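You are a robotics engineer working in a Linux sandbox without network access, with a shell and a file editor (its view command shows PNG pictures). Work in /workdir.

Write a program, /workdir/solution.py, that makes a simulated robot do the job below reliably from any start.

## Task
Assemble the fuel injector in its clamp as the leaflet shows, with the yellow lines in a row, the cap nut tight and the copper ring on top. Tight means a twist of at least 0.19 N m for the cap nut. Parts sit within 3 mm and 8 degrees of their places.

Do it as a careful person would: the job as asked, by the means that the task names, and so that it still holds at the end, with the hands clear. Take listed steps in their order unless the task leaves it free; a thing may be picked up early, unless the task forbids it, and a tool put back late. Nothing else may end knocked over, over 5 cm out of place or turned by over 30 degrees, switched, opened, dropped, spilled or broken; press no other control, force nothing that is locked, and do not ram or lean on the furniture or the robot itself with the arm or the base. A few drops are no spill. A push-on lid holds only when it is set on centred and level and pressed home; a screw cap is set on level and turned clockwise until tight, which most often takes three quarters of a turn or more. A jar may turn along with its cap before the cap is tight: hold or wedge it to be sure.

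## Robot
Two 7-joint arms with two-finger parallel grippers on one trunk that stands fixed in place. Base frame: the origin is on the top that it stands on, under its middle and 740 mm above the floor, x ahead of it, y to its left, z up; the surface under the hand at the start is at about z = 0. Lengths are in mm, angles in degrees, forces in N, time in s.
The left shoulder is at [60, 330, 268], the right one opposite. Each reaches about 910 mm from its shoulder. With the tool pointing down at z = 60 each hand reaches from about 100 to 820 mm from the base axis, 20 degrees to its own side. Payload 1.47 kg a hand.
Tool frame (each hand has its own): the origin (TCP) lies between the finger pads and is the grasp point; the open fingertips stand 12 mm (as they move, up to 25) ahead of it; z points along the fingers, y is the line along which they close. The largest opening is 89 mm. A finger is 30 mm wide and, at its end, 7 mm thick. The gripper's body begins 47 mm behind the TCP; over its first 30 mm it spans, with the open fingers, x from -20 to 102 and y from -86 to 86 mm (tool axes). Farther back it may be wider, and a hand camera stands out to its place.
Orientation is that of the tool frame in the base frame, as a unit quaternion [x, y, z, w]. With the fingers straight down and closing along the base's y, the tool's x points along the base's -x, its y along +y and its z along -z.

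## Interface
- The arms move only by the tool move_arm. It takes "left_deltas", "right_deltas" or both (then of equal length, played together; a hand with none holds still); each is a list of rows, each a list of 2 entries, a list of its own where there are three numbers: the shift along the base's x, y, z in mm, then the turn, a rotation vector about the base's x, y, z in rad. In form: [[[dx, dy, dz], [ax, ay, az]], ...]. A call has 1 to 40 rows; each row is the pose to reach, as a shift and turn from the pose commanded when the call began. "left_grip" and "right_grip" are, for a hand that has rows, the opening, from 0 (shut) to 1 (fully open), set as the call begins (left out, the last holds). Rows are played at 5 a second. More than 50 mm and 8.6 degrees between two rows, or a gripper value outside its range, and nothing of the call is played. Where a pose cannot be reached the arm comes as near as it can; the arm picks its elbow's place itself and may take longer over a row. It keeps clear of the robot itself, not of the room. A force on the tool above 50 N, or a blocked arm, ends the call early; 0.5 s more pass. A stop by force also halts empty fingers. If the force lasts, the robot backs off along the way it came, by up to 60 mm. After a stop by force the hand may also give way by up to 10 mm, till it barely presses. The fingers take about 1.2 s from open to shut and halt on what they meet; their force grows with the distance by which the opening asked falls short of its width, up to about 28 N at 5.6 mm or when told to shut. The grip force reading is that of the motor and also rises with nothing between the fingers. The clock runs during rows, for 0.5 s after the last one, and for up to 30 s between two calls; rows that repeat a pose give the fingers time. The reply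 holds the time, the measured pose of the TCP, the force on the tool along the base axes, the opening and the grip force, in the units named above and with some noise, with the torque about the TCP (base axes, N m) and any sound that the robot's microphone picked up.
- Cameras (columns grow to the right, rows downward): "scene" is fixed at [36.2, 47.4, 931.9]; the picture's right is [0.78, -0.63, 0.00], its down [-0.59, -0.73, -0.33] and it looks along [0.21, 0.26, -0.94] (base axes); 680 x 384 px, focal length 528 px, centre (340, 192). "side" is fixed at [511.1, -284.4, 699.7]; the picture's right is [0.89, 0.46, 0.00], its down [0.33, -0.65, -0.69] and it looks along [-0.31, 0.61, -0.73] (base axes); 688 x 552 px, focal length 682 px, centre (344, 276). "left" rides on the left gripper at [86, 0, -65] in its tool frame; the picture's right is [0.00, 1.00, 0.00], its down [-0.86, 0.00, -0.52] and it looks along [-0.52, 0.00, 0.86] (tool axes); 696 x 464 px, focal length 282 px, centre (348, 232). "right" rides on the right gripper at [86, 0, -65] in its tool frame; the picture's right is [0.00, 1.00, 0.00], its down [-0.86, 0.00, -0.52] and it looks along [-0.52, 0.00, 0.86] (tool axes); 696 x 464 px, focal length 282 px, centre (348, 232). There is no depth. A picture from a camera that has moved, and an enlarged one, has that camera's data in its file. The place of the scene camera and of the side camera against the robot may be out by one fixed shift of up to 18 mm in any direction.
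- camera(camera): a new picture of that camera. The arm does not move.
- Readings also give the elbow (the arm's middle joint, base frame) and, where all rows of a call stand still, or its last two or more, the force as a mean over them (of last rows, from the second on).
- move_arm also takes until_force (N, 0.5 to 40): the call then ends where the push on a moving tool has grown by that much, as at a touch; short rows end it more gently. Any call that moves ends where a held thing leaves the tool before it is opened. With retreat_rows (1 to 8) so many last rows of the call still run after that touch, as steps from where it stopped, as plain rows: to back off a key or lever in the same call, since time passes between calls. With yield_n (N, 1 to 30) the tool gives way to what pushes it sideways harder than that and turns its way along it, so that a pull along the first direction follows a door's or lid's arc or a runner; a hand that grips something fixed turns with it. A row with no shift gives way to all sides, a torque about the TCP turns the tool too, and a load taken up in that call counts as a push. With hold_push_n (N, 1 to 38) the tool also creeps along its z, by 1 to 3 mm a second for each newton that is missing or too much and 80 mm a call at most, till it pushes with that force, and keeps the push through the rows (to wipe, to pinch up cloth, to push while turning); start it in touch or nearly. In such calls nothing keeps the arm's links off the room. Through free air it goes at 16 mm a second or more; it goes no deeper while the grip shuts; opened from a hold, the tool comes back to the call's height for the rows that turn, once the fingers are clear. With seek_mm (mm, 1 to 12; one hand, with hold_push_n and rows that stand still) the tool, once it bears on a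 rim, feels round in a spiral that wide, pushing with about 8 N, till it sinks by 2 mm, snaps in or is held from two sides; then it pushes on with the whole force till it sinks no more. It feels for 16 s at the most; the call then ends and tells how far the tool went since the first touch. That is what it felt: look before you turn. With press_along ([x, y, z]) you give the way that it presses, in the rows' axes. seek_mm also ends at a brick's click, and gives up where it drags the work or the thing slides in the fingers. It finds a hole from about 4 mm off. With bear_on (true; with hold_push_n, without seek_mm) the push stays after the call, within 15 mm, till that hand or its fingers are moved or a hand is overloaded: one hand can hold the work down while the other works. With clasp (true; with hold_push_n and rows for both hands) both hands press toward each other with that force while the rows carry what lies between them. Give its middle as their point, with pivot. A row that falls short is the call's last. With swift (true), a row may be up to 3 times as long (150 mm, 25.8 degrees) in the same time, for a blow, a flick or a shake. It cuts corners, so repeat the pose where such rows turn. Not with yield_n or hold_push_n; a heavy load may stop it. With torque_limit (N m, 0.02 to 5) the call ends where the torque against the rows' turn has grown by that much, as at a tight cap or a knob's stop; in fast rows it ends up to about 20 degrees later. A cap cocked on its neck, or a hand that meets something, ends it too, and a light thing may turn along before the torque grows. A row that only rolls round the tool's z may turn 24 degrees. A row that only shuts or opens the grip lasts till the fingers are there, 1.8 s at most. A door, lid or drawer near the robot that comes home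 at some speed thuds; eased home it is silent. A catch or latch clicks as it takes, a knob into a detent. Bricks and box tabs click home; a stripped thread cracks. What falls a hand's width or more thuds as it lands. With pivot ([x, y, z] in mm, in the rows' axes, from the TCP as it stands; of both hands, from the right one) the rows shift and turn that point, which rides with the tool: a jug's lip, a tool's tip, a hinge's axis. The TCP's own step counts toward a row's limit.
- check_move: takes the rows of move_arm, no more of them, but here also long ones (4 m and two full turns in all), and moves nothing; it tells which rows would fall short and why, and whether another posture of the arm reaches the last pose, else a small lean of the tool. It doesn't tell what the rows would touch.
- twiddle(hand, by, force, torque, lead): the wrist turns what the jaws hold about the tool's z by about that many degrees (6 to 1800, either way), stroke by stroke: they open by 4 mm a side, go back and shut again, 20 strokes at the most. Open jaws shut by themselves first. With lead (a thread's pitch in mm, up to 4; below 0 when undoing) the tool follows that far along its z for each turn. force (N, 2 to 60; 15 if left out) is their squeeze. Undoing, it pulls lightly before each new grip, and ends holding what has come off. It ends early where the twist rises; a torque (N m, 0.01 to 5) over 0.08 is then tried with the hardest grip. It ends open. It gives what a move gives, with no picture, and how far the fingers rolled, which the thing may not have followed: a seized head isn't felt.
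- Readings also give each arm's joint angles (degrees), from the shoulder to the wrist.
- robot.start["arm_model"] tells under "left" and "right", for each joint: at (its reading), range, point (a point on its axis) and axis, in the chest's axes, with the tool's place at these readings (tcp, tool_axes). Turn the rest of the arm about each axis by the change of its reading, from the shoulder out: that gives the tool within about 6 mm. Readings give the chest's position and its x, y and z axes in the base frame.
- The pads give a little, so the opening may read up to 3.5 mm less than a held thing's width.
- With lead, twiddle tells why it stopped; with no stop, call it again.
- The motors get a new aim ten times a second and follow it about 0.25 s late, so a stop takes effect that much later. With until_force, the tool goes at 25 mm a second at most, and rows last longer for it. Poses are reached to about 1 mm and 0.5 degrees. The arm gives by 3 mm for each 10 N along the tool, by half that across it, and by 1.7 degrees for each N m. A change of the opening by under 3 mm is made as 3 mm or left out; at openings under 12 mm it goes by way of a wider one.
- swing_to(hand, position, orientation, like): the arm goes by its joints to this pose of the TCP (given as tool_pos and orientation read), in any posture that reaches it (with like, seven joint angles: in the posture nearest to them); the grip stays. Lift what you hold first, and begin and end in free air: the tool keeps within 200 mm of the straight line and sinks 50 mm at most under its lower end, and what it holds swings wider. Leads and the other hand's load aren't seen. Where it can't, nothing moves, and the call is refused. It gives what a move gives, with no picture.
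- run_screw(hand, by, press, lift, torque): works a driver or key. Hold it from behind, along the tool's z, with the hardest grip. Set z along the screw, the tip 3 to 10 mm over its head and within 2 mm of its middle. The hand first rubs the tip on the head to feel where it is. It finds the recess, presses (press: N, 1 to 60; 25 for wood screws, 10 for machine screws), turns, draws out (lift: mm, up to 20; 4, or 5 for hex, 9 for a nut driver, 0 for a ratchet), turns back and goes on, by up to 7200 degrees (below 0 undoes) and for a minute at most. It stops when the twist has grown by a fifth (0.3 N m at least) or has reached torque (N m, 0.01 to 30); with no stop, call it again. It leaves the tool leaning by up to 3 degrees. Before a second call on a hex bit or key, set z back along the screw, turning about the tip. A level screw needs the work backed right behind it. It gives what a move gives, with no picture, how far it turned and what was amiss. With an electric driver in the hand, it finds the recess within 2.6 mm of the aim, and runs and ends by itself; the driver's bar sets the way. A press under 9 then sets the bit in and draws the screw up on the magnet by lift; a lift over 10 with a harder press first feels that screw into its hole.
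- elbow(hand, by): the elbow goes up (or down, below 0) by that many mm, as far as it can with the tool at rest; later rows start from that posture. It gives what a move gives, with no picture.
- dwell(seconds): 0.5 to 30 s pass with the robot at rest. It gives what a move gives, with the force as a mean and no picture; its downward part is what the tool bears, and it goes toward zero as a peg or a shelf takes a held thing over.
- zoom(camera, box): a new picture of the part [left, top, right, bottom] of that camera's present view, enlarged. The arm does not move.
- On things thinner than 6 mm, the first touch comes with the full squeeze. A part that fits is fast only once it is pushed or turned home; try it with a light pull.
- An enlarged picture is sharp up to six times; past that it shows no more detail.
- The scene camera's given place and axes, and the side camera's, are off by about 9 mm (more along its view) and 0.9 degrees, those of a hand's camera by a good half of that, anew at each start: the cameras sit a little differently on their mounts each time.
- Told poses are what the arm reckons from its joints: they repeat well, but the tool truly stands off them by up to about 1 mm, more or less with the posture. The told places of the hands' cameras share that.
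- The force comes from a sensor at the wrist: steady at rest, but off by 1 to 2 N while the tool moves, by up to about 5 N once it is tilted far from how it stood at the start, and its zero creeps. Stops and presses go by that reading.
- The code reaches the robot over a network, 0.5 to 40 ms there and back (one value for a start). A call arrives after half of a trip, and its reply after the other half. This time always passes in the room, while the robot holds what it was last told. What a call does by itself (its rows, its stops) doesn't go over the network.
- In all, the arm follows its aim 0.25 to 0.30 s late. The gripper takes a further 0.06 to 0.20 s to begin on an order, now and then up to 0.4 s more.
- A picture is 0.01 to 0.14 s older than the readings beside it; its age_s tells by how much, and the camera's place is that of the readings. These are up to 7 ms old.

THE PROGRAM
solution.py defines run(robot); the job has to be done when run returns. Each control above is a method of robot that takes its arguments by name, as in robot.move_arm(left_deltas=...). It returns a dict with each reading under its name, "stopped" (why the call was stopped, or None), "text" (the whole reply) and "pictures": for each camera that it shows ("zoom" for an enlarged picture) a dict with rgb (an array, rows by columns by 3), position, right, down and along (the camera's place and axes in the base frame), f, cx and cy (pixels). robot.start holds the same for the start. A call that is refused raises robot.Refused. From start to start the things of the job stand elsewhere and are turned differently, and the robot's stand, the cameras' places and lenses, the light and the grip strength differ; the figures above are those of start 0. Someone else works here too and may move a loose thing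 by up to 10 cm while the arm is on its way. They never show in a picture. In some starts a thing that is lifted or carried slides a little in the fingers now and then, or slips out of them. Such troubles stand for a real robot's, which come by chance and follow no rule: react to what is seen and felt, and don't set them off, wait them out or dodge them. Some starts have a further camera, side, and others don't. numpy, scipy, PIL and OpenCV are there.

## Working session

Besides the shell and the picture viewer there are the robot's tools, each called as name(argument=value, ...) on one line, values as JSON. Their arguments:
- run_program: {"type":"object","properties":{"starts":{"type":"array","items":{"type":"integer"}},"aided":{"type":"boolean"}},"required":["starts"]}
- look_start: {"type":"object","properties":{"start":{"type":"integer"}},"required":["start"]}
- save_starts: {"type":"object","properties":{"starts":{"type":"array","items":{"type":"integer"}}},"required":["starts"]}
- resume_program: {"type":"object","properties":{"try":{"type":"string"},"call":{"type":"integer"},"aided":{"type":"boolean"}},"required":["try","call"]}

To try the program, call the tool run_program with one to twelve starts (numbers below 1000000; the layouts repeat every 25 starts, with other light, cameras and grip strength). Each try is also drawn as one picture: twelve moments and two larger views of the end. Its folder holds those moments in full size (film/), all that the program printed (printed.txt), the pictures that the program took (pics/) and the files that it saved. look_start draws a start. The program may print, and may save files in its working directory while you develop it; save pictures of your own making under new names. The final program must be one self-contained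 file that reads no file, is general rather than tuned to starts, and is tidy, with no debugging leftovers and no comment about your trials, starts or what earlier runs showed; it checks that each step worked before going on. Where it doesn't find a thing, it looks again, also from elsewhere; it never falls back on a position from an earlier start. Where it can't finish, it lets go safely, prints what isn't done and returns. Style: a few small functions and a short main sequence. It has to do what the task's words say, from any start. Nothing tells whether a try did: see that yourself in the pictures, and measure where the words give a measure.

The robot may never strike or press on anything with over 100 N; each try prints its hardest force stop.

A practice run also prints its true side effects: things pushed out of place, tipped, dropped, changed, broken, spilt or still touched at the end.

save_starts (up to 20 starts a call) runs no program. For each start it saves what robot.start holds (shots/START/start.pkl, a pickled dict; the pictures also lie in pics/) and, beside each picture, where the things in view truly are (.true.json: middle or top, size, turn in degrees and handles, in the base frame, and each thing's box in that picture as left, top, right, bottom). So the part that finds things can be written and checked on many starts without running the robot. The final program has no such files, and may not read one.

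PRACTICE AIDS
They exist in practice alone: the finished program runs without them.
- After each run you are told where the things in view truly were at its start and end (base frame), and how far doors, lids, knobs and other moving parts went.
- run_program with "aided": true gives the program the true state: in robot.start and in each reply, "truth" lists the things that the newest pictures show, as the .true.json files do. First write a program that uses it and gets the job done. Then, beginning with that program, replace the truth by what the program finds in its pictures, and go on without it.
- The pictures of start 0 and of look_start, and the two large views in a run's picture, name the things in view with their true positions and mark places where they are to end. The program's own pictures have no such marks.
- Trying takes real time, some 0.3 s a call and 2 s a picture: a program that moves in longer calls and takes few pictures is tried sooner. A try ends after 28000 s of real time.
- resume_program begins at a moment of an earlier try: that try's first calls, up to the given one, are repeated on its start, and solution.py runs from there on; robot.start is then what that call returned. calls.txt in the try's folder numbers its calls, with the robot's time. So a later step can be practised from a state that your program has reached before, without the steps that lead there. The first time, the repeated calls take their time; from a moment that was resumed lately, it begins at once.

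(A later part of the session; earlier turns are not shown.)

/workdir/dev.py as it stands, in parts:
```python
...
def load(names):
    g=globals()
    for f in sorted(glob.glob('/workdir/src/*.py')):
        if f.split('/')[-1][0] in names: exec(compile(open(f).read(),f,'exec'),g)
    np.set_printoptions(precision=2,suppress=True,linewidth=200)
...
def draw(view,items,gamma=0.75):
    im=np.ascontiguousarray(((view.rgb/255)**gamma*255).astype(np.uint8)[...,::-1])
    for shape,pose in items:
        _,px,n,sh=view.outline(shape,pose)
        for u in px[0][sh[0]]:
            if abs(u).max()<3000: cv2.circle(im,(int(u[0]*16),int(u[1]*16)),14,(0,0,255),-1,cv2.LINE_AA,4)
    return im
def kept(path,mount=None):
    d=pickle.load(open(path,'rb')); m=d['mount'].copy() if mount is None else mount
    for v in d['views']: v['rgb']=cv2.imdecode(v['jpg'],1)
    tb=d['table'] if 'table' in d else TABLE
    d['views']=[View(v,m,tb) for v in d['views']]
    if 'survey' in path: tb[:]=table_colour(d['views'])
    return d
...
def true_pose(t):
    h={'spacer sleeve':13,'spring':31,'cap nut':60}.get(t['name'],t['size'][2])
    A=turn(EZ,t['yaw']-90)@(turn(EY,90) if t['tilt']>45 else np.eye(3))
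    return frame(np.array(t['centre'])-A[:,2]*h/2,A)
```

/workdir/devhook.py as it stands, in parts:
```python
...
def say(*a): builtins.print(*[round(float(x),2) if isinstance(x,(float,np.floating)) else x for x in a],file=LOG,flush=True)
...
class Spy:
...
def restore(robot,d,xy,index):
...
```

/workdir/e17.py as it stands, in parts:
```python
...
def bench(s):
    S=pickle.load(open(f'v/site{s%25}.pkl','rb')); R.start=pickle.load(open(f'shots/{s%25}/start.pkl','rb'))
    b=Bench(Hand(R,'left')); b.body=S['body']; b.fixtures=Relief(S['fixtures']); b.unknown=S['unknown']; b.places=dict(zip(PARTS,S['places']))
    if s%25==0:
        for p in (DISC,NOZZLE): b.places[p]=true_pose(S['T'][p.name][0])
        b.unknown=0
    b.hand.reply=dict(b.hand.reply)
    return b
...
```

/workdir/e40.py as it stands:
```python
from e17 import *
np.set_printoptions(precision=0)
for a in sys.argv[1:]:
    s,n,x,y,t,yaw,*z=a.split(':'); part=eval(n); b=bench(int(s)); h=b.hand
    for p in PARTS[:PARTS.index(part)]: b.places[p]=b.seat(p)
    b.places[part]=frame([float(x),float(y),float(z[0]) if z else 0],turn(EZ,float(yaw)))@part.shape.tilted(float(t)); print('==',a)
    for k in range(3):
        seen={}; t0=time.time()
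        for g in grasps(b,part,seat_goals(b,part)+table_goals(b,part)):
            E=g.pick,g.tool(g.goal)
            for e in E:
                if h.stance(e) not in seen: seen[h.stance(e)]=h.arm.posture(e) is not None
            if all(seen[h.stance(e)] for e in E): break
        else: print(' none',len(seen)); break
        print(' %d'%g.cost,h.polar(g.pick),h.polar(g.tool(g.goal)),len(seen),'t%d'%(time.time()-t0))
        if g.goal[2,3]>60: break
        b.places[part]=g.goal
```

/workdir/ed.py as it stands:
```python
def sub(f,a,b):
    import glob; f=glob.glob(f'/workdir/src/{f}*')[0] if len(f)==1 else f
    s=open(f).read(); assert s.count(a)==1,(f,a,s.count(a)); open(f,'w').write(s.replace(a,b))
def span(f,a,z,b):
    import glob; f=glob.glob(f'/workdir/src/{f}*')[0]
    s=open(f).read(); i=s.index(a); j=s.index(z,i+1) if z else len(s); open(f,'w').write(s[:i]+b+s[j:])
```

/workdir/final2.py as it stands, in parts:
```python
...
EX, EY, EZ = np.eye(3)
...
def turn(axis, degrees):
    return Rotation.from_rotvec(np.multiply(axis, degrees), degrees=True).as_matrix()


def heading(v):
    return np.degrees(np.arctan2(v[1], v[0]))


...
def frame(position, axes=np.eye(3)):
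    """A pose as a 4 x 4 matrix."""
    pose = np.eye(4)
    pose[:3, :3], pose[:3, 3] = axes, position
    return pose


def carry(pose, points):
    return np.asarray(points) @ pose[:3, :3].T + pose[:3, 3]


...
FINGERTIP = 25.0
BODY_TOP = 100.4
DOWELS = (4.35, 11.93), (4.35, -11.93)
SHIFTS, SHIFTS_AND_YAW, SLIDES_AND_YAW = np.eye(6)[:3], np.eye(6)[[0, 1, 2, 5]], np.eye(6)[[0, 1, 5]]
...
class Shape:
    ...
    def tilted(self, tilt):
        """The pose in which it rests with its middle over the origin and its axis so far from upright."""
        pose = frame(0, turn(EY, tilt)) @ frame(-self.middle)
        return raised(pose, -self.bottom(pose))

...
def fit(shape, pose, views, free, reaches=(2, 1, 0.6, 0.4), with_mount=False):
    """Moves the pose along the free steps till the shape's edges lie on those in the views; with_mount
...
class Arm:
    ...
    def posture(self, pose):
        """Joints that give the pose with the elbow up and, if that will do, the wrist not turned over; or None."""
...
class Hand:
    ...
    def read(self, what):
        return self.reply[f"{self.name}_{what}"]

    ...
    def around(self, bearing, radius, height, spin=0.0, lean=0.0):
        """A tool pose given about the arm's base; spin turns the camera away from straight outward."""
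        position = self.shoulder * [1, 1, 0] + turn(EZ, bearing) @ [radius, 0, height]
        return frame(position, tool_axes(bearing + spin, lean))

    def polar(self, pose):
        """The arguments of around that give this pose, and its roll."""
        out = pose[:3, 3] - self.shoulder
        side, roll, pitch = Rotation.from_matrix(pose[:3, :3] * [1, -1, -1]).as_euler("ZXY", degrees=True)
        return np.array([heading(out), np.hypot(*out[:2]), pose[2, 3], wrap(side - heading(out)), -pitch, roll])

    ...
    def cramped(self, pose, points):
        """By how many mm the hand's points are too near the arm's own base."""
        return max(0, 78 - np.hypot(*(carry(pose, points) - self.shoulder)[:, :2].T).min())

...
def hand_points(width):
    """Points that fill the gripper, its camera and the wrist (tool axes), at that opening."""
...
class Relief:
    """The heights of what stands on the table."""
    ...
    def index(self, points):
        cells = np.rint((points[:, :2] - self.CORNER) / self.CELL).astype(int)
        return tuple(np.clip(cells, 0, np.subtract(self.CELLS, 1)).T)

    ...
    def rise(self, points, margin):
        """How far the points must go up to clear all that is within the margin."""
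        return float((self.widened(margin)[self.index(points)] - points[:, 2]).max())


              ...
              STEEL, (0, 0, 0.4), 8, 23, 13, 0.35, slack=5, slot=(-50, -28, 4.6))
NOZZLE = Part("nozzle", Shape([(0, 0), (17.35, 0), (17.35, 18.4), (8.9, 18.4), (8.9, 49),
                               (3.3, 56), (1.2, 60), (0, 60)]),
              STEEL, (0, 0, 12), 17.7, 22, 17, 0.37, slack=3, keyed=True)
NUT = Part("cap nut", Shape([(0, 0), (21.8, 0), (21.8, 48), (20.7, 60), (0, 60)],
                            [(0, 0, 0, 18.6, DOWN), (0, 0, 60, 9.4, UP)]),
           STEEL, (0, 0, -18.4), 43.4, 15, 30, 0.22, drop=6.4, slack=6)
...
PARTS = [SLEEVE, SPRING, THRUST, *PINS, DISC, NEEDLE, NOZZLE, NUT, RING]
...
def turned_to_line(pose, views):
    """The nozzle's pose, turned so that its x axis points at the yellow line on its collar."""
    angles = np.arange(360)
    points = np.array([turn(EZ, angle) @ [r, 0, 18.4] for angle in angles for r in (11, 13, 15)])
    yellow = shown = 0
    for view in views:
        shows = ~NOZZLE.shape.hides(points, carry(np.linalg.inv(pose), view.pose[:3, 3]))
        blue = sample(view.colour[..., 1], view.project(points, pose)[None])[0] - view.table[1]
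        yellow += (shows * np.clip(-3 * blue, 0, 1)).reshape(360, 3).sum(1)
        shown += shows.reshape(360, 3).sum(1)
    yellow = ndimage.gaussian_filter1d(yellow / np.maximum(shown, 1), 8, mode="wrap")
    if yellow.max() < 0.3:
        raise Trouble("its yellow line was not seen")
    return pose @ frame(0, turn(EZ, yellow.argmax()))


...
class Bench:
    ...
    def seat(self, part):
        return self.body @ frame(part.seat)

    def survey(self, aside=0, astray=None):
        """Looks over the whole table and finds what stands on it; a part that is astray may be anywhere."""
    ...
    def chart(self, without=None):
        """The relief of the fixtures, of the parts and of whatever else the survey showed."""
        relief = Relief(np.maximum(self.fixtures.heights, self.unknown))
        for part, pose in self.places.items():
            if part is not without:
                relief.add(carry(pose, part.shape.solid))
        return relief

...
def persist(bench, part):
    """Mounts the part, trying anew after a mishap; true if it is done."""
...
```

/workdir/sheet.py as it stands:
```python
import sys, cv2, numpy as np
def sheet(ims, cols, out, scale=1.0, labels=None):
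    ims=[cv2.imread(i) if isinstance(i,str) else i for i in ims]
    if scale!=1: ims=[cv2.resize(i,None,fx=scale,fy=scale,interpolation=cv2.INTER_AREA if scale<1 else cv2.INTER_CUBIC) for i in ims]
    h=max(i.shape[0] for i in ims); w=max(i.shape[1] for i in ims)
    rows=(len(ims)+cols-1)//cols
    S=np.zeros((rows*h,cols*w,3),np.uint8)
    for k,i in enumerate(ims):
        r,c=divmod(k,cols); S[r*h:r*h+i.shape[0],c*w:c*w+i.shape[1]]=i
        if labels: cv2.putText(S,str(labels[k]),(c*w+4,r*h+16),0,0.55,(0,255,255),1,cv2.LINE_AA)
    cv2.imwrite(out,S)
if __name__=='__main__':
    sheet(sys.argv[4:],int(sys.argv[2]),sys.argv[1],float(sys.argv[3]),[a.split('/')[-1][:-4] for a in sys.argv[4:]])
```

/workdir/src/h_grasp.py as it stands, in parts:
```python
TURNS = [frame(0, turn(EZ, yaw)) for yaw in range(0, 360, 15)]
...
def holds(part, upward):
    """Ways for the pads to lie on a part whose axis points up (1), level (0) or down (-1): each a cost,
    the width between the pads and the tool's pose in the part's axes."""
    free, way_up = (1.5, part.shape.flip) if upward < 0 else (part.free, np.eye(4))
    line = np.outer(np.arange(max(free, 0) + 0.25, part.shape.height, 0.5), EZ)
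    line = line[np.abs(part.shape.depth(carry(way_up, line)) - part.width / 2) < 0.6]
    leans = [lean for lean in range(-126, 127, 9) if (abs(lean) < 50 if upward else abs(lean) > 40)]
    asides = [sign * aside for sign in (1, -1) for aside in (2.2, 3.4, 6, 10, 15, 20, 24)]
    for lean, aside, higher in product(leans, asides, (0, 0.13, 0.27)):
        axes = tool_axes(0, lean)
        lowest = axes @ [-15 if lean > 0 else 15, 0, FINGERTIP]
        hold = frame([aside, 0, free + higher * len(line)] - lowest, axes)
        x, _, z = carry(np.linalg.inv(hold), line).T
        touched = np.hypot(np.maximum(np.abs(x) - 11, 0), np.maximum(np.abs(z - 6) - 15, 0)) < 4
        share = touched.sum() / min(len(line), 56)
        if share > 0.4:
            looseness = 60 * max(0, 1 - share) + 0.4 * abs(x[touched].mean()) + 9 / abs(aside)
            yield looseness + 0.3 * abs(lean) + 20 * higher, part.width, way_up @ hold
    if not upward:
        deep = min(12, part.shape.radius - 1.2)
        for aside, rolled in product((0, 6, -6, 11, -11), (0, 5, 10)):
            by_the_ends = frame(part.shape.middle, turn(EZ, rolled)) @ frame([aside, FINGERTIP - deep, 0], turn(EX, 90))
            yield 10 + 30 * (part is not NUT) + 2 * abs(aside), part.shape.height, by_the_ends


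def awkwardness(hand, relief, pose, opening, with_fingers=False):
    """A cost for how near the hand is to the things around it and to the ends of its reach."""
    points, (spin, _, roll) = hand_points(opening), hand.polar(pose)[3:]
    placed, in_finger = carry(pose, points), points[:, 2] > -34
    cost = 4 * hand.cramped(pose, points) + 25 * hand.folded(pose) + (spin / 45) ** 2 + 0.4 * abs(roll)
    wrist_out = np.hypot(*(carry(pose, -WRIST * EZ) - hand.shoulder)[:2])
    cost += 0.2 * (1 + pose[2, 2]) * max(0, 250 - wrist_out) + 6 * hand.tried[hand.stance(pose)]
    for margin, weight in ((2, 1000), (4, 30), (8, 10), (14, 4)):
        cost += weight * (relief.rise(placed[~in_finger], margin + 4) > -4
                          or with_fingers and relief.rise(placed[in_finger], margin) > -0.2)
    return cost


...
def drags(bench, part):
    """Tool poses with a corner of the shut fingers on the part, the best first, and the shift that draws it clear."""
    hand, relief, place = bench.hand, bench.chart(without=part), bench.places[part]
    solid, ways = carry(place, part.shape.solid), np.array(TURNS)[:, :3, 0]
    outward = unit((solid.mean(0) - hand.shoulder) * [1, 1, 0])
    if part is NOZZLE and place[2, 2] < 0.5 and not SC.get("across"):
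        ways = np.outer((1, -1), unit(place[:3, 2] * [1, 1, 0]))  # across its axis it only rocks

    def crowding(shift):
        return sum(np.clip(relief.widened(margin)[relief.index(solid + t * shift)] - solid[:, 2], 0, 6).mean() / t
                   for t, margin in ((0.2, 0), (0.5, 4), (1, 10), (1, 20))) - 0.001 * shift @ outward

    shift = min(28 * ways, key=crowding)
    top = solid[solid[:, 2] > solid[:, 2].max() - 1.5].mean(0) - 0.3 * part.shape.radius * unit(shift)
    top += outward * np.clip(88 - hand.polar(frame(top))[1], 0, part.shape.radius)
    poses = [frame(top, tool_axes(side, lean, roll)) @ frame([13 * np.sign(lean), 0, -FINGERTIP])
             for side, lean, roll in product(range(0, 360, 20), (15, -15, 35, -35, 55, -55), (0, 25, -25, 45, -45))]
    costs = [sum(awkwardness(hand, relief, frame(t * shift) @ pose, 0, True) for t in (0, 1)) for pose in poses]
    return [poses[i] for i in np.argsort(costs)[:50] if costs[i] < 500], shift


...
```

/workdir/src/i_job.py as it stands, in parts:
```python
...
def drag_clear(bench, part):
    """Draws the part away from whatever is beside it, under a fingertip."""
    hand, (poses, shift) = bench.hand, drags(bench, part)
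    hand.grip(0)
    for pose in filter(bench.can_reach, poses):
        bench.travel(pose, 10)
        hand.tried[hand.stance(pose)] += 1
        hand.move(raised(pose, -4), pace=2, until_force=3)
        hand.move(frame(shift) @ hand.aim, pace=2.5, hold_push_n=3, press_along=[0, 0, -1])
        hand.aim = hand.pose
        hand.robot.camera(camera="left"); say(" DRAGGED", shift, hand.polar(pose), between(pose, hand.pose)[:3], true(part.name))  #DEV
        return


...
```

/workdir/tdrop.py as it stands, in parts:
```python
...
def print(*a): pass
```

```bash
cd /workdir && cut -c1-170 runs/054_start2013/log.txt
```

```text
restored 0.95
locate nozzle [134.3 298.6  13.8] -0.26 [np.float64(0.77), np.float64(0.52), np.float64(0.37)] T134 297 14 t106 y138
copper ring 20 [19.8 19.8  0. ] False
cap nut 50 [19.8 19.8  0. ] [ 38.6 104.8  65.1 -38.6 -55.  -25. ]
   REFUSED 69 [-10. 103.  87. -70. -35. -25.] [ 33. -22.   0. 168. -11.  75. -48.] [ 28. -36.   1. 171.  -6.  72. -13.]
   SHORT 73 [-0.2  0.1  6.2 -0.   0.  -0.1] [-14. 131.  65. -64. -35. -24.] [ 52. -10. -20. 163. -15.  68. -43.]
 DRAGGED [ 24.2 -14.    0. ] [ -9.9 103.   61.6 -70.1 -35.  -25. ] [ 25.2 -14.8  -3. ] T133 296 14 t106 y139
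after T133 296 14 t106 y139
after T133 296 14 t106 y139
after T133 296 14 t106 y139
locate nozzle [134.3 296.9  13.8] -0.26 [np.float64(0.81), np.float64(0.6), np.float64(0.59)] T133 296 14 t106 y139
   SHORT 103 [ 1.4  0.   6.   0.2 -0.1 -0.1] [ -7. 126.  63.  47. -35.  25.] [ -0.  -8.  -1. 162.   5.  68.  43.]
 DRAGGED [23.7 14.8  0. ] [-16.9 104.5  61.6  56.9 -35.   25. ] [23.3 15.2 -4.4] T132 296 14 t106 y138
TROUBLE nozzle the fingers could not get round it [ -7.  124.1  57.2  47.  -35.3  24.9] 0.0 T132 296 14 t106 y138 104
 set 0.17 [-0.3  0.1  0.1] [0. 0.] T132 296 14 t106 y138 114
locate nozzle [132.3 296.8  13.8] -0.26 [np.float64(0.69), np.float64(0.46), np.float64(0.33)] T132 296 14 t106 y138
   REFUSED 154 [-14. 103.  87. -66. -35. -25.] [ 35. -21.   0. 167. -10.  76. -47.] [ 31. -36.  -0. 170.  -6.  72. -12.]
   SHORT 158 [-0.2 -0.7  7.4  0.1  0.1  0. ] [ -5. 125.  64. -73. -35. -24.] [-21. -18.  54. 166.   0.  64. -60.]
 DRAGGED [23.7 14.9  0. ] [-14.2 103.   61.6 -65.8 -35.  -25. ] [24.9 14.4 -5.5] T131 295 13 t105 y138
TROUBLE nozzle the fingers could not get round it [ -5.  125.2  56.1 -73.5 -35.1 -23.8] 0.0 T131 295 13 t105 y138 159
 set 0.15 [0.6 0.4 1. ] [0. 0.] T131 295 13 t105 y138 169
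locate nozzle [133.9 296.4  13.8] -0.26 [np.float64(0.71), np.float64(0.45), np.float64(0.39)] T131 295 13 t105 y138
   SHORT 214 [-0.   0.9  7.1  0.   0.   0. ] [ -5. 126.  64.  65. -35.  25.] [-12. -10.  -1. 164.  12.  67.  46.]
 DRAGGED [23.7 15.   0. ] [-14.8 104.7  61.6  74.8 -35.   25. ] [24.  14.6 -5.1] T131 295 13 t105 y138
TROUBLE nozzle the fingers could not get round it [ -5.6 125.8  56.5  65.6 -35.   24.8] 0.0 T131 295 13 t105 y138 215
 set 0.12 [-0.4  0.2  0.1] [0. 0.] T131 295 13 t105 y138 225
locate nozzle [132.9 296.5  13.8] -0.26 [np.float64(0.7), np.float64(0.43), np.float64(0.36)] T131 295 13 t105 y138
   SHORT 271 [0.1 0.1 7.  0.  0.  0. ] [ -5. 125.  64.  65. -35.  25.] [-11. -10.  -2. 164.  11.  67.  47.]
 DRAGGED [23.9 14.7  0. ] [-15.  103.8  61.6  75.  -35.   25. ] [23.6 15.1 -4.6] T130 294 14 t106 y139
TROUBLE nozzle the fingers could not get round it [ -5.4 124.5  57.   65.3 -35.1  24.7] 0.0 T130 294 14 t106 y139 272
 set 0.14 [0.  0.3 0.7] [0. 0.] T130 294 13 t105 y138 282
locate nozzle [131.9 296.1  13.8] -0.26 [np.float64(0.67), np.float64(0.45), np.float64(0.36)] T130 294 13 t105 y138
   REFUSED 322 [-18. 103.  87.  58. -35.  25.] [  2. -20.  -0. 166.   7.  76.  45.] [ 25. -60.  -0. 176.  -0.  67.  45.]
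   SHORT 324 [ -0.2   0.3 -15.5   0.3   0.2   0.2] [-18. 103.  72.  58. -35.  25.] [-44. -30.  50. 165.  24.  81.  27.]
   REFUSED 327 [-18. 103.  87.  58. -35.  25.] [  2. -20.  -0. 166.   7.  76.  45.] [ 24. -42.   1. 144.   0.  78.  -0.]
   SHORT 331 [ 0.8 -0.4  7.5  0.1  0.  -0. ] [ -8. 124.  64.  48. -35.  25.] [  1.  -8.  -3. 162.   5.  68.  43.]
 DRAGGED [23.9 14.6  0. ] [-17.8 102.6  61.6  57.8 -35.   25. ] [24.5 14.7 -5.5] T130 294 13 t105 y138
TROUBLE nozzle the fingers could not get round it [ -7.7 123.3  56.1  47.5 -35.1  24.7] 0.0 T130 294 13 t105 y138 332
 set 0.14 [-0.   0.1  1. ] [0. 0.] T130 294 13 t105 y138 342
locate nozzle [131.4 296.1  13.8] -0.26 [np.float64(0.75), np.float64(0.52), np.float64(0.5)] T130 294 13 t105 y138
   SHORT 386 [-0.3 -0.1  4.7  0.   0.   0. ] [-12. 121.  61.  92.  55.  25.] [ 59.   3.  -3. 161. -24.  73. 143.]
 DRAGGED [23.9 14.7  0. ] [-22.5 102.6  58.9 102.5  55.   25. ] [23.8 14.5 -2.5] T128 292 13 t105 y138
TROUBLE nozzle the fingers could not get round it [-11.8 121.2  56.4  92.   55.   25.1] 0.0 T128 292 13 t105 y138 387
 set 0.17 [-0.3  0.4  0.4] [0. 0.] T128 292 13 t105 y138 398
locate nozzle [129.4 293.6  13.8] -0.26 [np.float64(0.71), np.float64(0.48), np.float64(0.45)] T128 292 13 t105 y138
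   REFUSED 439 [ -12.  102.   84. -108.   55.  -25.] [ -25.   -3.   -0.  160.   16.   80. -143.] [ -20.   -6.   -3.  161.   14.   80. -131.]
   SHORT 441 [ 0.   0.1 -8.6 -0.   0.2 -0.3] [ -12.  102.   69. -108.   55.  -25.] [ -88.   -3.   63.  160.   18.   80. -146.]
   REFUSED 447 [ -12.  102.   84. -108.   55.  -25.] [ -25.   -3.   -0.  160.   16.   80. -143.] [ -14.  -10.   -2.  157.   12.   80. -116.]
   SHORT 450 [ -0.3   0.7 -12.2   0.1   0.1  -0. ] [ -12.  102.   55. -108.   55.  -25.] [ -83.    2.   57.  160.   15.   76. -143.]
   SHORT 451 [0.1 0.  6.4 0.  0.  0. ] [  -3.  124.   67. -117.   55.  -25.] [ -82.   11.   54.  155.    8.   75. -137.]
 DRAGGED [23.6 15.   0. ] [ -11.7  102.4   58.9 -108.3   55.   -25. ] [23.8 14.3  1.8] T128 292 13 t105 y138
TROUBLE nozzle the fingers could not get round it [  -3.   124.2   60.7 -117.    55.   -24.9] 0.0 T128 292 13 t105 y138 452
 set 0.12 [0.4 0.3 1.4] [0. 0.] T128 292 13 t105 y138 464
locate nozzle [129.1 294.   13.8] -0.26 [np.float64(0.59), np.float64(0.39), np.float64(0.37)] T128 292 13 t105 y138
locate nozzle [338.6 260.9 130. ] 1.0 [np.float64(0.18), np.float64(0.17), np.float64(0.15)] T128 292 13 t105 y138
locate nozzle [366.7 251.7 113.8] -0.26 [np.float64(0.29), np.float64(0.21), np.float64(0.19)] T128 292 13 t105 y138
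   REFUSED 511 [-105.  314.  176.   45.   -0.    0.] [105. -27.   0. 152.  -0.  56.  45.] [ 67. -28.   2. 151.   1.  57.  44.]
   SHORT 512 [-68.2  10.1  -2.   -0.2   0.1 -12.5] [-105.  314.  176.   45.   -0.    0.] [ 79. -28.  13. 151.   7.  57.  39.]
   REFUSED 516 [-105.  314.  176.   45.   -0.    0.] [105. -27.   0. 152.  -0.  56.  45.] [ 67. -33.   2. 148.   1.  64.  27.]
   SHORT 517 [-69.9   6.4 -14.9  -0.2  -0.1  -6.7] [-105.  314.  176.   45.   -0.    0.] [ 77. -30.  14. 150.   8.  60.  32.]
   REFUSED 519 [-105.  314.  176.   45.   -0.    0.] [105. -27.   0. 152.  -0.  56.  45.] [ 63. -42.   1. 144.   1.  78.  -1.]
   SHORT 520 [-69.3   0.3 -34.1  -0.1   0.1   1.9] [-105.  314.  176.   45.   -0.    0.] [ 70. -34.  20. 149.  12.  64.  20.]
   REFUSED 521 [-104.  314.  180.  -95.    0.    0.] [102. -28.   1. 152.   1.  56. -96.] [ 85. -31.  11. 150.   7.  60. -37.]
   SHORT 522 [-30.1   1.9 -16.6  -0.   -0.2 -63.1] [-104.  314.  180.  -95.    0.    0.] [ 87. -31.  10. 150.   6.  60. -43.]
   REFUSED 525 [-105.  314.  177. -105.   -0.    0.] [ 105.  -27.    0.  152.   -0.   56. -105.] [ 87. -34.  -0. 148.  -0.  66. -57.]
   SHORT 526 [-84.3  -2.  -41.2   0.3   0.1 -56.8] [-105.  314.  177. -105.   -0.    0.] [ 90. -33.  -0. 149.  -0.  64. -64.]
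   REFUSED 530 [-105.  314.  177. -105.   -0.    0.] [ 105.  -27.    0.  152.   -0.   56. -105.] [ 86. -34.   0. 148.   0.  66. -57.]
   SHORT 531 [-84.6  -1.6 -41.   -0.1   0.1 -56.6] [-105.  314.  177. -105.   -0.    0.] [ 89. -33.   0. 148.   0.  65. -64.]
TROUBLE nozzle the camera could not be brought there [-89.1 302.4 217.8 -64.   -0.1  -0.1] 88.8 T128 292 13 t105 y138 531
 set 0.17 [-0.  -0.2  0.7] [0. 0.] T128 292 13 t105 y138 541
locate nozzle [129.5 293.2  13.8] -0.26 [np.float64(0.82), np.float64(0.49), np.float64(0.49)] T128 292 13 t105 y138
   SHORT 584 [ 0.6 -0.1  6.5  0.1  0.1  0. ] [-11. 123.  62. 111.  55.  25.] [ 43.   7.   1. 156. -18.  75. 144.]
 DRAGGED [23.4 15.3  0. ] [-21.4 104.4  58.9 121.4  55.   25. ] [23.  15.4 -3.8] T127 292 13 t105 y139
TROUBLE nozzle the fingers could not get round it [-10.7 122.3  55.1 110.8  54.9  25.2] 0.0 T127 292 13 t105 y139 585
 set 0.16 [-0.1  0.1  1.3] [0. 0.] T127 292 13 t105 y139 596
locate nozzle [129.2 293.5  13.8] -0.26 [np.float64(0.68), np.float64(0.42), np.float64(0.39)] T127 292 13 t105 y139
   REFUSED 638 [-24. 101.  84. 104.  55.  25.] [ 64.  -3.   0. 161. -17.  80. 143.] [ 51. -28.  -2. 168. -11.  75. 103.]
   SHORT 639 [-0.2  2.  -0.8  2.3 -2.5  0.3] [-24. 101.  84. 104.  55.  25.] [ 52.  -6.  11. 162. -15.  79. 138.]
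   REFUSED 645 [-24. 101.  84. 104.  55.  25.] [ 64.  -3.   0. 161. -17.  80. 143.] [ 56. -11.   2. 158. -13.  80. 116.]
   SHORT 649 [ 0.2  0.3  6.1  0.  -0.  -0.2] [-13. 120.  61.  93.  54.  25.] [ 81.   3. -23. 161. -22.  72. 142.]
 DRAGGED [23.6 15.   0. ] [-24.2 101.4  58.9 104.2  55.   25. ] [23.9 13.9 -3.7] T126 290 13 t105 y140
TROUBLE nozzle the fingers could not get round it [-13.4 119.7  55.2  93.1  54.4  25.4] 0.0 T126 290 13 t105 y140 650
RESULT False
```

```bash
cd /workdir
python - <<'E'
from ed import *
span('h','''        deep = min(12, part.shape.radius - 1.2)''','''def awkwardness''','''        spans = [(part.shape.height, min(12, part.shape.radius - 1.2))] + [(COLLAR, -10.5)] * (part is NOZZLE)
        for (length, deep), aside, rolled in product(spans, (0, 6, -6, 11, -11), (0, 5, 10)):
            endwise = frame(length / 2 * EZ, turn(EZ, rolled)) @ frame([aside, FINGERTIP - deep, 0], turn(EX, 90))
            yield 10 + 30 * (part is not NUT) + 2 * abs(aside), length, endwise


''')
s=open('src/h_grasp.py').read().replace('< 200','< 260').replace(' and not SC.get("across")',''); open('src/h_grasp.py','w').write(s)
sub('b','''DOWELS =''','''COLLAR = 18.4  # the height of the nozzle's
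DOWELS =''')
sub('f','(17.35, 18.4), (8.9, 18.4)','(17.35, COLLAR), (8.9, COLLAR)')
sub('g','[r, 0, 18.4]','[r, 0, COLLAR]')
sub('i','hold_push_n=3,','hold_push_n=SC.get("n", 3),')
E
python e40.py 13:NOZZLE:134:297:105:213 13:NOZZLE:134:297:105:83 13:DISC:141:330:0:0 13:RING:140:330:0:0 13:NUT:146:330:90:90 13:NOZZLE:155:330:105:180 13:NOZZLE:155:330:105:0 13:NOZZLE:142:330:0:0
cat > tprobe.py <<'E'
def run(robot):
    robot=Spy(robot); b=restore(robot,'051_start2013',(351,252),7); h=b.hand; b.survey(0,NOZZLE)
    say('RESULT',persist(b,NOZZLE))
E
./mk tprobe.py
```

```text
== 13:NOZZLE:134:297:105:213
 none 0
== 13:NOZZLE:134:297:105:83
 176 [ -27.  111.   41. -160.   50.   15.] [ 52. 296.  54. 122.   5.  15.] 2 t1
 129 [ 55. 314.  31.  29. -15.  -0.] [ 54. 315.  31.   0. -15.   0.] 2 t2
 100 [ 54. 323.  31.   0. -33.  -0.] [ 51. 319.  44. 138.  72.   0.] 2 t3
== 13:DISC:141:330:0:0
 none 0
== 13:RING:140:330:0:0
 none 0
== 13:NUT:146:330:90:90
 none 0
== 13:NOZZLE:155:330:105:180
 243 [ -3. 100.  34.   7. -20.  14.] [ 55. 300.  35. 134. -21.   0.] 26 t1
 97 [ 52. 317.  31. -43. -33.  -0.] [ 51. 319.  44. 138.  72.   0.] 2 t3
 1 [ 54. 304.  48. -30.  -0.   0.] [-15. 300. 159.  17.  -0.   0.] 2 t0
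== 13:NOZZLE:155:330:105:0
 96 [  0. 114.  31.   0. -33.   0.] [ 51. 319.  44. 138.  72.   0.] 2 t1
 1 [ 54. 304.  48. -30.  -0.   0.] [-15. 300. 159.  17.  -0.   0.] 2 t0
== 13:NOZZLE:142:330:0:0
 89 [  0. 100.  51.   0. -27.   0.] [ -15.  282.  163. -178.  -27.    0.] 2 t4
```

resume_program(try="051_start2013", call=391, aided=true)

```text
start 2013: the program ran to its end; ended at 1283 s after 445 calls; force stops 0; side effects: none; picture: runs/055_start2013/film.png
truly, at the start (base frame, mm): spacer sleeve middle [474.0, 467.0, 23.0], turned 30.0 degrees; spring middle [501.0, 422.0, 16.0], turned -168.0 degrees; thrust piece middle [373.0, 132.0, 10.0], turned -76.0 degrees; dowel pin middle [417.0, 465.0, 19.0], turned -106.0 degrees; dowel pin middle [403.0, 417.0, 19.0], turned -106.0 degrees; stop disc middle [254.0, 259.0, 6.0], turned 176.0 degrees; nozzle needle middle [431.0, 513.0, 31.0], turned -106.0 degrees; nozzle middle [190.0, 332.0, 30.0], turned 77.0 degrees; copper ring middle [172.0, 161.0, 18.0], turned -66.0 degrees; cap nut middle [254.0, 147.0, 22.0], turned 17.0 degrees; parts holder middle [444.0, 457.0, 14.0], turned -106.0 degrees; injector leaflet middle [621.0, 224.0, 133.0], turned -103.0 degrees; corroded disc middle [378.0, -216.0, 37.0], turned -103.0 degrees; valve bonnet middle [280.0, -152.0, 23.0], turned -103.0 degrees; ring peg middle [172.0, 161.0, 11.0], turned -66.0 degrees
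truly, at the end (base frame, mm): stop disc middle [351.0, 252.0, 106.0], turned -103.0 degrees; nozzle needle middle [351.0, 252.0, 127.0], turned -170.0 degrees; nozzle middle [352.0, 252.0, 142.0], turned -103.0 degrees; copper ring middle [172.0, 161.0, 18.0], turned -66.0 degrees; cap nut middle [254.0, 147.0, 22.0], turned 17.0 degrees; injector leaflet middle [621.0, 224.0, 133.0], turned -103.0 degrees; ring peg middle [172.0, 161.0, 11.0], turned -66.0 degrees; parts holder middle [444.0, 457.0, 14.0], turned -107.0 degrees; valve leaflet middle [478.0, -515.0, 133.0], turned -103.0 degrees; new disc middle [240.0, -282.0, 37.0], turned -103.0 degrees; corroded disc middle [378.0, -216.0, 37.0], turned -103.0 degrees; valve bonnet middle [280.0, -152.0, 23.0], turned -103.0 degrees; scrap tray middle [166.0, -655.0, 15.0], turned -103.0 degrees
The nozzle: the fingers could not get round it.
The nozzle: the fingers could not get round it.
The nozzle: the fingers could not get round it.
The nozzle: it would not go in.
```

```bash
cd /workdir && grep -v -e SHORT -e REFUSED runs/055_start2013/log.txt | cut -c1-150 | head -40
```

```text
restored 0.95
locate nozzle [134.7 298.5  13.8] -0.26 [np.float64(0.73), np.float64(0.45), np.float64(0.39)] T134 297 14 t106 y138
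 DRAGGED [23.4 15.4  0. ] [-15.8 104.   61.6  55.8 -35.   25. ] [23.  15.4 -4.5] T133 296 14 t106 y139
TROUBLE nozzle the fingers could not get round it [ -6.  123.8  57.1  46.1 -34.8  25. ] 0.0 T133 296 14 t106 y139 52
 set 0.17 [0.1 0.1 1.3] [0. 0.] T133 296 14 t106 y139 62
locate nozzle [134.5 297.4  13.8] -0.26 [np.float64(0.76), np.float64(0.45), np.float64(0.32)] T133 296 14 t106 y139
 DRAGGED [23.6 15.1  0. ] [-14.2 105.   61.6  74.2 -35.   25. ] [24.  15.1 -4.3] T133 296 14 t106 y139
TROUBLE nozzle the fingers could not get round it [ -4.8 126.2  57.3  64.7 -34.9  24.9] 0.0 T133 296 14 t106 y139 115
 set 0.12 [-0.7  0.  -0.2] [0. 0.] T133 296 14 t106 y139 125
locate nozzle [133.5 297.2  13.8] -0.26 [np.float64(0.69), np.float64(0.56), np.float64(0.39)] T133 296 14 t106 y139
 DRAGGED [23.7 15.   0. ] [-13.9 104.   61.6 -66.1 -35.  -25. ] [23.4 14.9 -3.8] T133 293 14 t106 y141
TROUBLE nozzle the fingers could not get round it [ -4.6 124.7  57.8 -75.3 -34.8 -25.2] 0.0 T133 293 14 t106 y141 177
 set 0.14 [-0.4  0.4 -0.1] [0. 0.] T133 293 14 t106 y141 188
locate nozzle [133.6 294.4  13.8] -0.26 [np.float64(0.78), np.float64(0.69), np.float64(0.47)] T133 293 14 t106 y141
 hover 0.61 [-1.3  2.6] [-26.6 107.6  47.7 -31.7 -20.   15. ] [120.3  10.   15. ] 257.41
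 gripped 17.9 [ 0.2  0.  -0.4  0.   0.1 -0. ] [-0.8, -0.1, -0.3] 242
   SLID 244 nozzle [3.6 0.7 0.3] tilt -1 z 62.2
   SLID 245 nozzle [ 8.5 -0.7  4.2] tilt -2 z 233.5
   SLID 249 nozzle [-1.2  0.7  0.4] tilt 2 z 222.9
   SLID 251 nozzle [ 0.2 -1.1 -1.2] tilt -2 z 91.9
 RELAID T201 577 14 t106 y-8
locate nozzle [200.8 575.9  13.8] -0.26 [np.float64(0.81), np.float64(0.68), np.float64(0.27)] T201 577 14 t106 y-8
 hover 0.84 [-0.7 -0. ] [ 61.8 300.6  30.7  24.5 -33.    0. ] [137.8  72.    0. ] 101.16
 gripped 17.6 [-0.5 -0.  -0.4  0.   0.1 -0. ] [-0.4, 0.5, 0.2] 275
   NOROUTE [ 62. 301.  47.  25. -33.   0.] [ 55. 306.  44. 138.  72.   0.] [-67.  12.  -2. 135.  11.  64.  10.]
 RELAID T213 576 30 t0 y118
locate nozzle [212.7 576.1  30. ] 1.0 [np.float64(0.96), np.float64(0.85), np.float64(0.4)] T213 576 30 t0 y118
 hover 0.48 [-0.7 -0.2] [ 58.2 289.7  47.   73.8  -0.    0. ] [-73.1  -0.    0. ] 5.93
 gripped 17.9 [ 0.1  0.   0.2  0.  -0.   0. ] [-0.2, 0.3, 0.1] 308
 entry [349.8 253.  155.6] T350 253 156 t0 y-97 317
  peck [-0.1 -0.2  7.9] T350 253 150 t0 y-97
  peck [-0.4  0.9  7.4] T350 254 150 t1 y-97
  peck [ 0.2 -1.5  7.3] T351 252 150 t1 y-97
  peck [0.7 1.1 7.8] T352 254 150 t1 y-97
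  peck [-1.6 -0.4  7.4] T349 253 150 t1 y-97
  peck [ 1.2 -0.7  7.2] T352 253 150 t1 y-96
  peck [0.3 1.3 7.6] T351 255 150 t0 y-96
  peck [-1.4 -1.3  7.4] T349 252 150 t1 y-96
  peck [1.7 0.9 7.6] T352 254 150 t1 y-96
  peck [-1.3  0.5  7.3] T349 254 150 t0 y-97
```

```bash
cd /workdir && sed -i 's/if cost < 260 else \[\]) if cost + more < 260\]/if cost < 200 else []) if more < 200]/' src/h_grasp.py && grep -n "more < " src/h_grasp.py; python e40.py 13:NOZZLE:134:297:105:213 13:DISC:146:330:0:0 13:DISC:151:330:0:0 13:NUT:146:330:90:90 13:NUT:152:330:90:90 | cut -c1-100; ls runs/055_start2013/k*nozzle.pkl | tr '\n' ' '; cat > e53.py <<'E'
import dev; dev.load('abcdefg'); from dev import *
ims=[]
for f in sorted(glob.glob('runs/055_start2013/k*nozzle.pkl'))[-2:]:
    d=kept(f); T=d['truth']['nozzle'][0]; P=true_pose(T); p,s=fit(NOZZLE.shape,P,d['views'],SHIFTS); q=turned_to_line(p,d['views']); print(T['centre'],T['yaw'],p[:3,3],heading(q[:3,0])+90)
    ims.append(np.hstack([draw(v,[(NOZZLE.shape,p)])[:,120:-120] for v in d['views']]))
cv2.imwrite('v/a.png',np.hstack(ims))
E
python e53.py
```

```text
84:                            for more, goal in (endings(turned) if cost < 200 else []) if more < 200]
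== 13:NOZZLE:134:297:105:213
 none 0
== 13:DISC:146:330:0:0
 172 [  0.  94.  31.   0. -27.   0.] [ -15.  292.  131. -178.  -27.    0.] 2 t1
== 13:DISC:151:330:0:0
 97 [  0.  99.  31.   0. -27.   0.] [ -15.  292.  131. -178.  -27.    0.] 2 t2
== 13:NUT:146:330:90:90
 none 0
== 13:NUT:152:330:90:90
 188 [  2. 104.  43. -92.   9. -30.] [-18. 318. 122. -40. -81.   0.] 2 t2
runs/055_start2013/k002_nozzle.pkl runs/055_start2013/k005_nozzle.pkl runs/055_start2013/k008_nozzle.pkl runs/055_start2013/k011_nozzle.pkl runs/055_start2013/k014_nozzle.pkl runs/055_start2013/k017_nozzle.pkl runs/055_start2013/k023_nozzle.pkl [213.0, 576.0, 30.0] 118.0 [212.67 576.1    0.04] 117.0
[214.0, 577.0, 30.0] 124.0 [213.03 577.15  -0.35] 124.0
```

View /workdir/v/a.png

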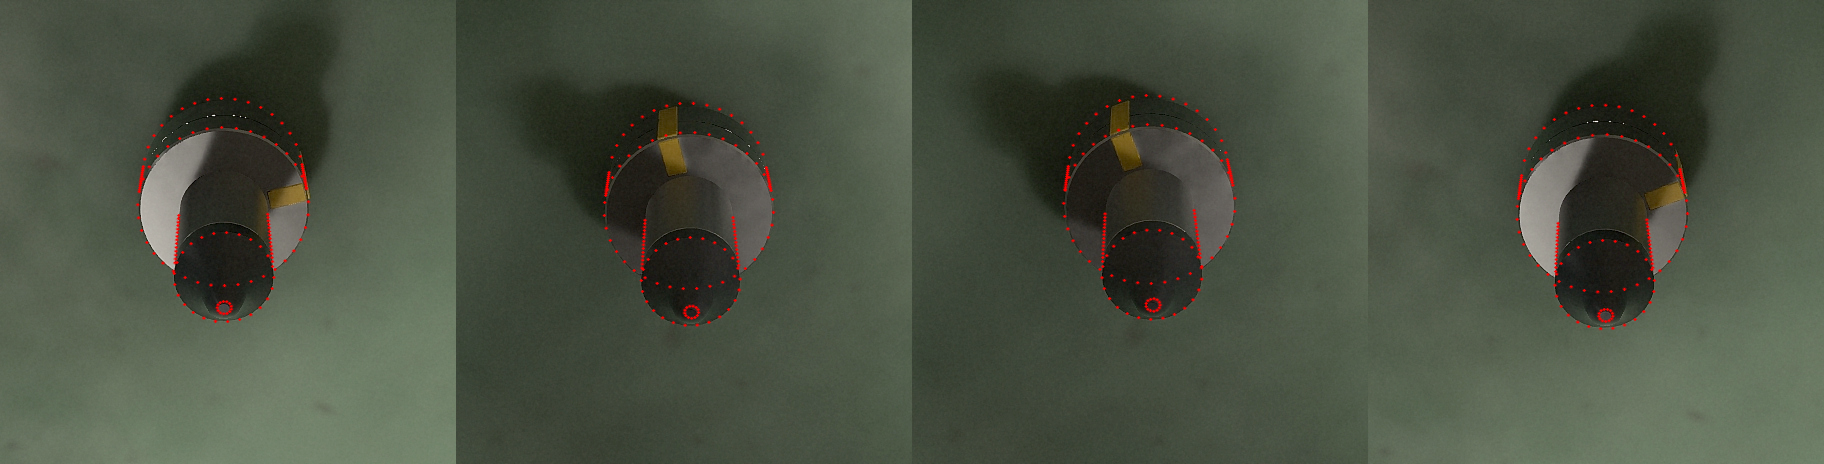

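```bash
cd /workdir && cat > e54.py <<'E'
from e17 import *
np.set_printoptions(precision=0)
b=bench(13); h=b.hand; part=NOZZLE
for p in PARTS[:7]: b.places[p]=b.seat(p)
P=b.places[part]=frame([134,297,0],turn(EZ,213))@part.shape.tilted(105); rel=b.chart(without=part); print(P[:3,2:])
for c,w,hold in holds(part,0):
    if w==COLLAR and c==40:
        for g in TURNS@hold:
            p=P@g
            if p[2,2]<-.55:
                pts=hand_points(w+7); pl=carry(p,pts); f=pts[:,2]>-34
                print(h.polar(p),round(awkwardness(h,rel,p,w+7,True)),round(h.cramped(p,pts)),round(rel.rise(pl[~f],6)),round(rel.rise(pl[f],2)),h.arm.posture(p) is not None)
        break
E
python e54.py
```

```text
[[ -1. 158.]
 [ -1. 313.]
 [ -0.  22.]]
[-25. 109.  43. -32. -45.  15.] 1057 2 23 -11 True
[-24. 102.  49. -33. -30.  15.] 1073 5 35 -16 True
[-21.  95.  52. -36. -15.  15.] 1217 35 67 -14 True
[-18.  87.  53. -39.  -0.  15.] 1345 67 127 -10 True
[-14.  81.  52. -43.  15.  15.] 1375 74 136 131 False
[ -9.  75.  49. -48.  30.  15.] 1393 78 146 158 True
[ -4.  72.  43. -53.  45.  15.] 1393 77 160 166 True
```

```bash
cd /workdir && sed -n '/^class Relief/,/^def hand_points/p' src/e_map.py | head -60; sed -i 's/^                print(h.polar.*/                e=rel.widened(6)[rel.index(pl)]-pl[:,2]; i=e.argmax(); print(pts[i],pl[i],e[i],b.fixtures.widened(6)[rel.index(pl[i])])/' e54.py; python e54.py | sed -n 4,6p
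```

```text
class Relief:
    """The heights of what stands on the table."""
    CELL, CORNER, CELLS = 2.0, np.array([-300.0, -450.0]), (600, 720)
    PLACES = np.moveaxis(np.indices(CELLS), 0, -1) * CELL + CORNER

    def __init__(self, heights=0):
        self.heights, self.grown = np.full(self.CELLS, heights, np.float32), {}

    def index(self, points):
        cells = np.rint((points[:, :2] - self.CORNER) / self.CELL).astype(int)
        return tuple(np.clip(cells, 0, np.subtract(self.CELLS, 1)).T)

    @classmethod
    def laid_flat(cls, view, image, z):
        """The view's image as it falls on the cells at height z."""
        cell = np.array([[0, cls.CELL, cls.CORNER[0]], [cls.CELL, 0, cls.CORNER[1]], [0, 0, z], [0, 0, 1]])
        ahead = (np.dstack([cls.PLACES, np.full(cls.CELLS, z)]) - view.pose[:3, 3]) @ view.pose[:3, 2] > 0
        return ahead * cv2.warpPerspective(image, view.matrix() @ cell, cls.CELLS[::-1],
                                           flags=cv2.INTER_NEAREST | cv2.WARP_INVERSE_MAP)

    @classmethod
    def carved(cls, views):
        """Free space is wherever some view sees the bare table through it."""
        masks = [cv2.morphologyEx(view.bare, cv2.MORPH_OPEN, np.ones((5, 5))) for view in views]
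        solid, heights = np.ones(cls.CELLS, bool), np.zeros(cls.CELLS, np.float32)
        for z in range(4, 100, 8):
            for view, mask in zip(views, masks):
                solid &= cls.laid_flat(view, mask, z) == 0
            heights[solid] = z + 4
        heights += solid * np.minimum(1.4 * cls.CELL * ndimage.distance_transform_edt(solid), 170)
        bare = ndimage.minimum_filter(heights == 0, 15).astype(np.uint8)
        table = cv2.fillConvexPoly(bare, cv2.convexHull(cv2.findNonZero(bare)), 1)
        wall = (ndimage.distance_transform_edt(table == 0) * cls.CELL > 50) & (cls.PLACES[..., 1] > 650)
        heights[wall] = 1000
        return cls(heights)

    def stand(self, pose, blocks):
        """Adds blocks with rounded corners, given in the pose's axes."""
        places = (self.PLACES - pose[:2, 3]) @ pose[:2, :2]
        for x, y, half_x, half_y, radius, top in blocks:
            covered = (np.maximum(np.abs(places - [x, y]) - [half_x, half_y], 0) ** 2).sum(-1) <= radius ** 2
            np.maximum(self.heights, top * covered, out=self.heights)

    def add(self, points):
        np.maximum.at(self.heights, self.index(points), points[:, 2])

    def widened(self, margin):
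        if margin not in self.grown:
            size = 2 * round(margin / self.CELL) + 1
            self.grown[margin] = cv2.dilate(self.heights, cv2.getStructuringElement(cv2.MORPH_ELLIPSE, (size, size)))
        return self.grown[margin]

    def rise(self, points, margin):
        """How far the points must go up to clear all that is within the margin."""
        return float((self.widened(margin)[self.index(points)] - points[:, 2]).max())


def table_colour(views):
    """The colour that most of the views' greener pixels have."""
    colours = np.concatenate([view.colour[:300:4, ::4].reshape(-1, 3) for view in views])Traceback (most recent call last):
  File "/workdir/e54.py", line 12, in <module>
    e=rel.widened(6)[rel.index(pl)]-pl[:,2]; i=e.argmax(); print(pts[i],pl[i],e[i],b.fixtures.widened(6)[rel.index(pl[i])])
                                                                                                         ~~~~~~~~~^^^^^^^
  File "/workdir/src/e_map.py", line 23, in index
    cells = np.rint((points[:, :2] - self.CORNER) / self.CELL).astype(int)
                     ~~~~~~^^^^^^^
IndexError: too many indices for array: array is 1-dimensional, but 2 were indexed
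```

```bash
cd /workdir && sed -i 's/rel.index(pl\[i\])/rel.index(pl[i:i+1])/' e54.py; cat >> e54.py <<'E'
for s in range(25):
    b=bench(s); u=np.broadcast_to(b.unknown,Relief.CELLS); rel=Relief(u)
    print(s,[int(max(rel.heights[rel.index(np.array([b.hand.around(a,r,0)[:3,3] for a in range(-50,51,5)]))])) for r in (92,100,110,125)],end='; ')
E
python e54.py | sed -n '4,6p;11p'
```

```text
[108.  14. -66.] [221. 177.  11.] 22.851152191080075 [0.]
[ -5.  65. -35.] [101. 239.  64.] 35.016432989594236 [0.]
[-57.  25. -78.] [ 90. 299. 133.] 67.1835861617376 [200.]
0 [0, 0, 0, 0]; 1 [0, 0, 0, 0]; 2 [99, 0, 0, 0]; 3 [101, 0, 0, 0]; 4 [110, 104, 0, 0]; 5 [0, 0, 0, 0]; 6 [121, 114, 102, 0]; 7 [122, 116, 107, 0]; 8 [0, 0, 0, 0]; 9 [116, 113, 104, 0]; 10 [125, 117, 102, 0]; 11 [102, 0, 0, 0]; 12 [122, 112, 98, 0]; 13 [125, 115, 102, 0]; 14 [0, 0, 0, 0]; 15 [0, 0, 0, 0]; 16 [0, 0, 0, 0]; 17 [0, 0, 0, 0]; 18 [0, 0, 0, 0]; 19 [0, 0, 0, 0]; 20 [0, 0, 0, 0]; 21 [0, 0, 0, 0]; 22 [0, 0, 0, 0]; 23 [0, 0, 0, 0]; 24 [0, 0, 0, 0]; 
```

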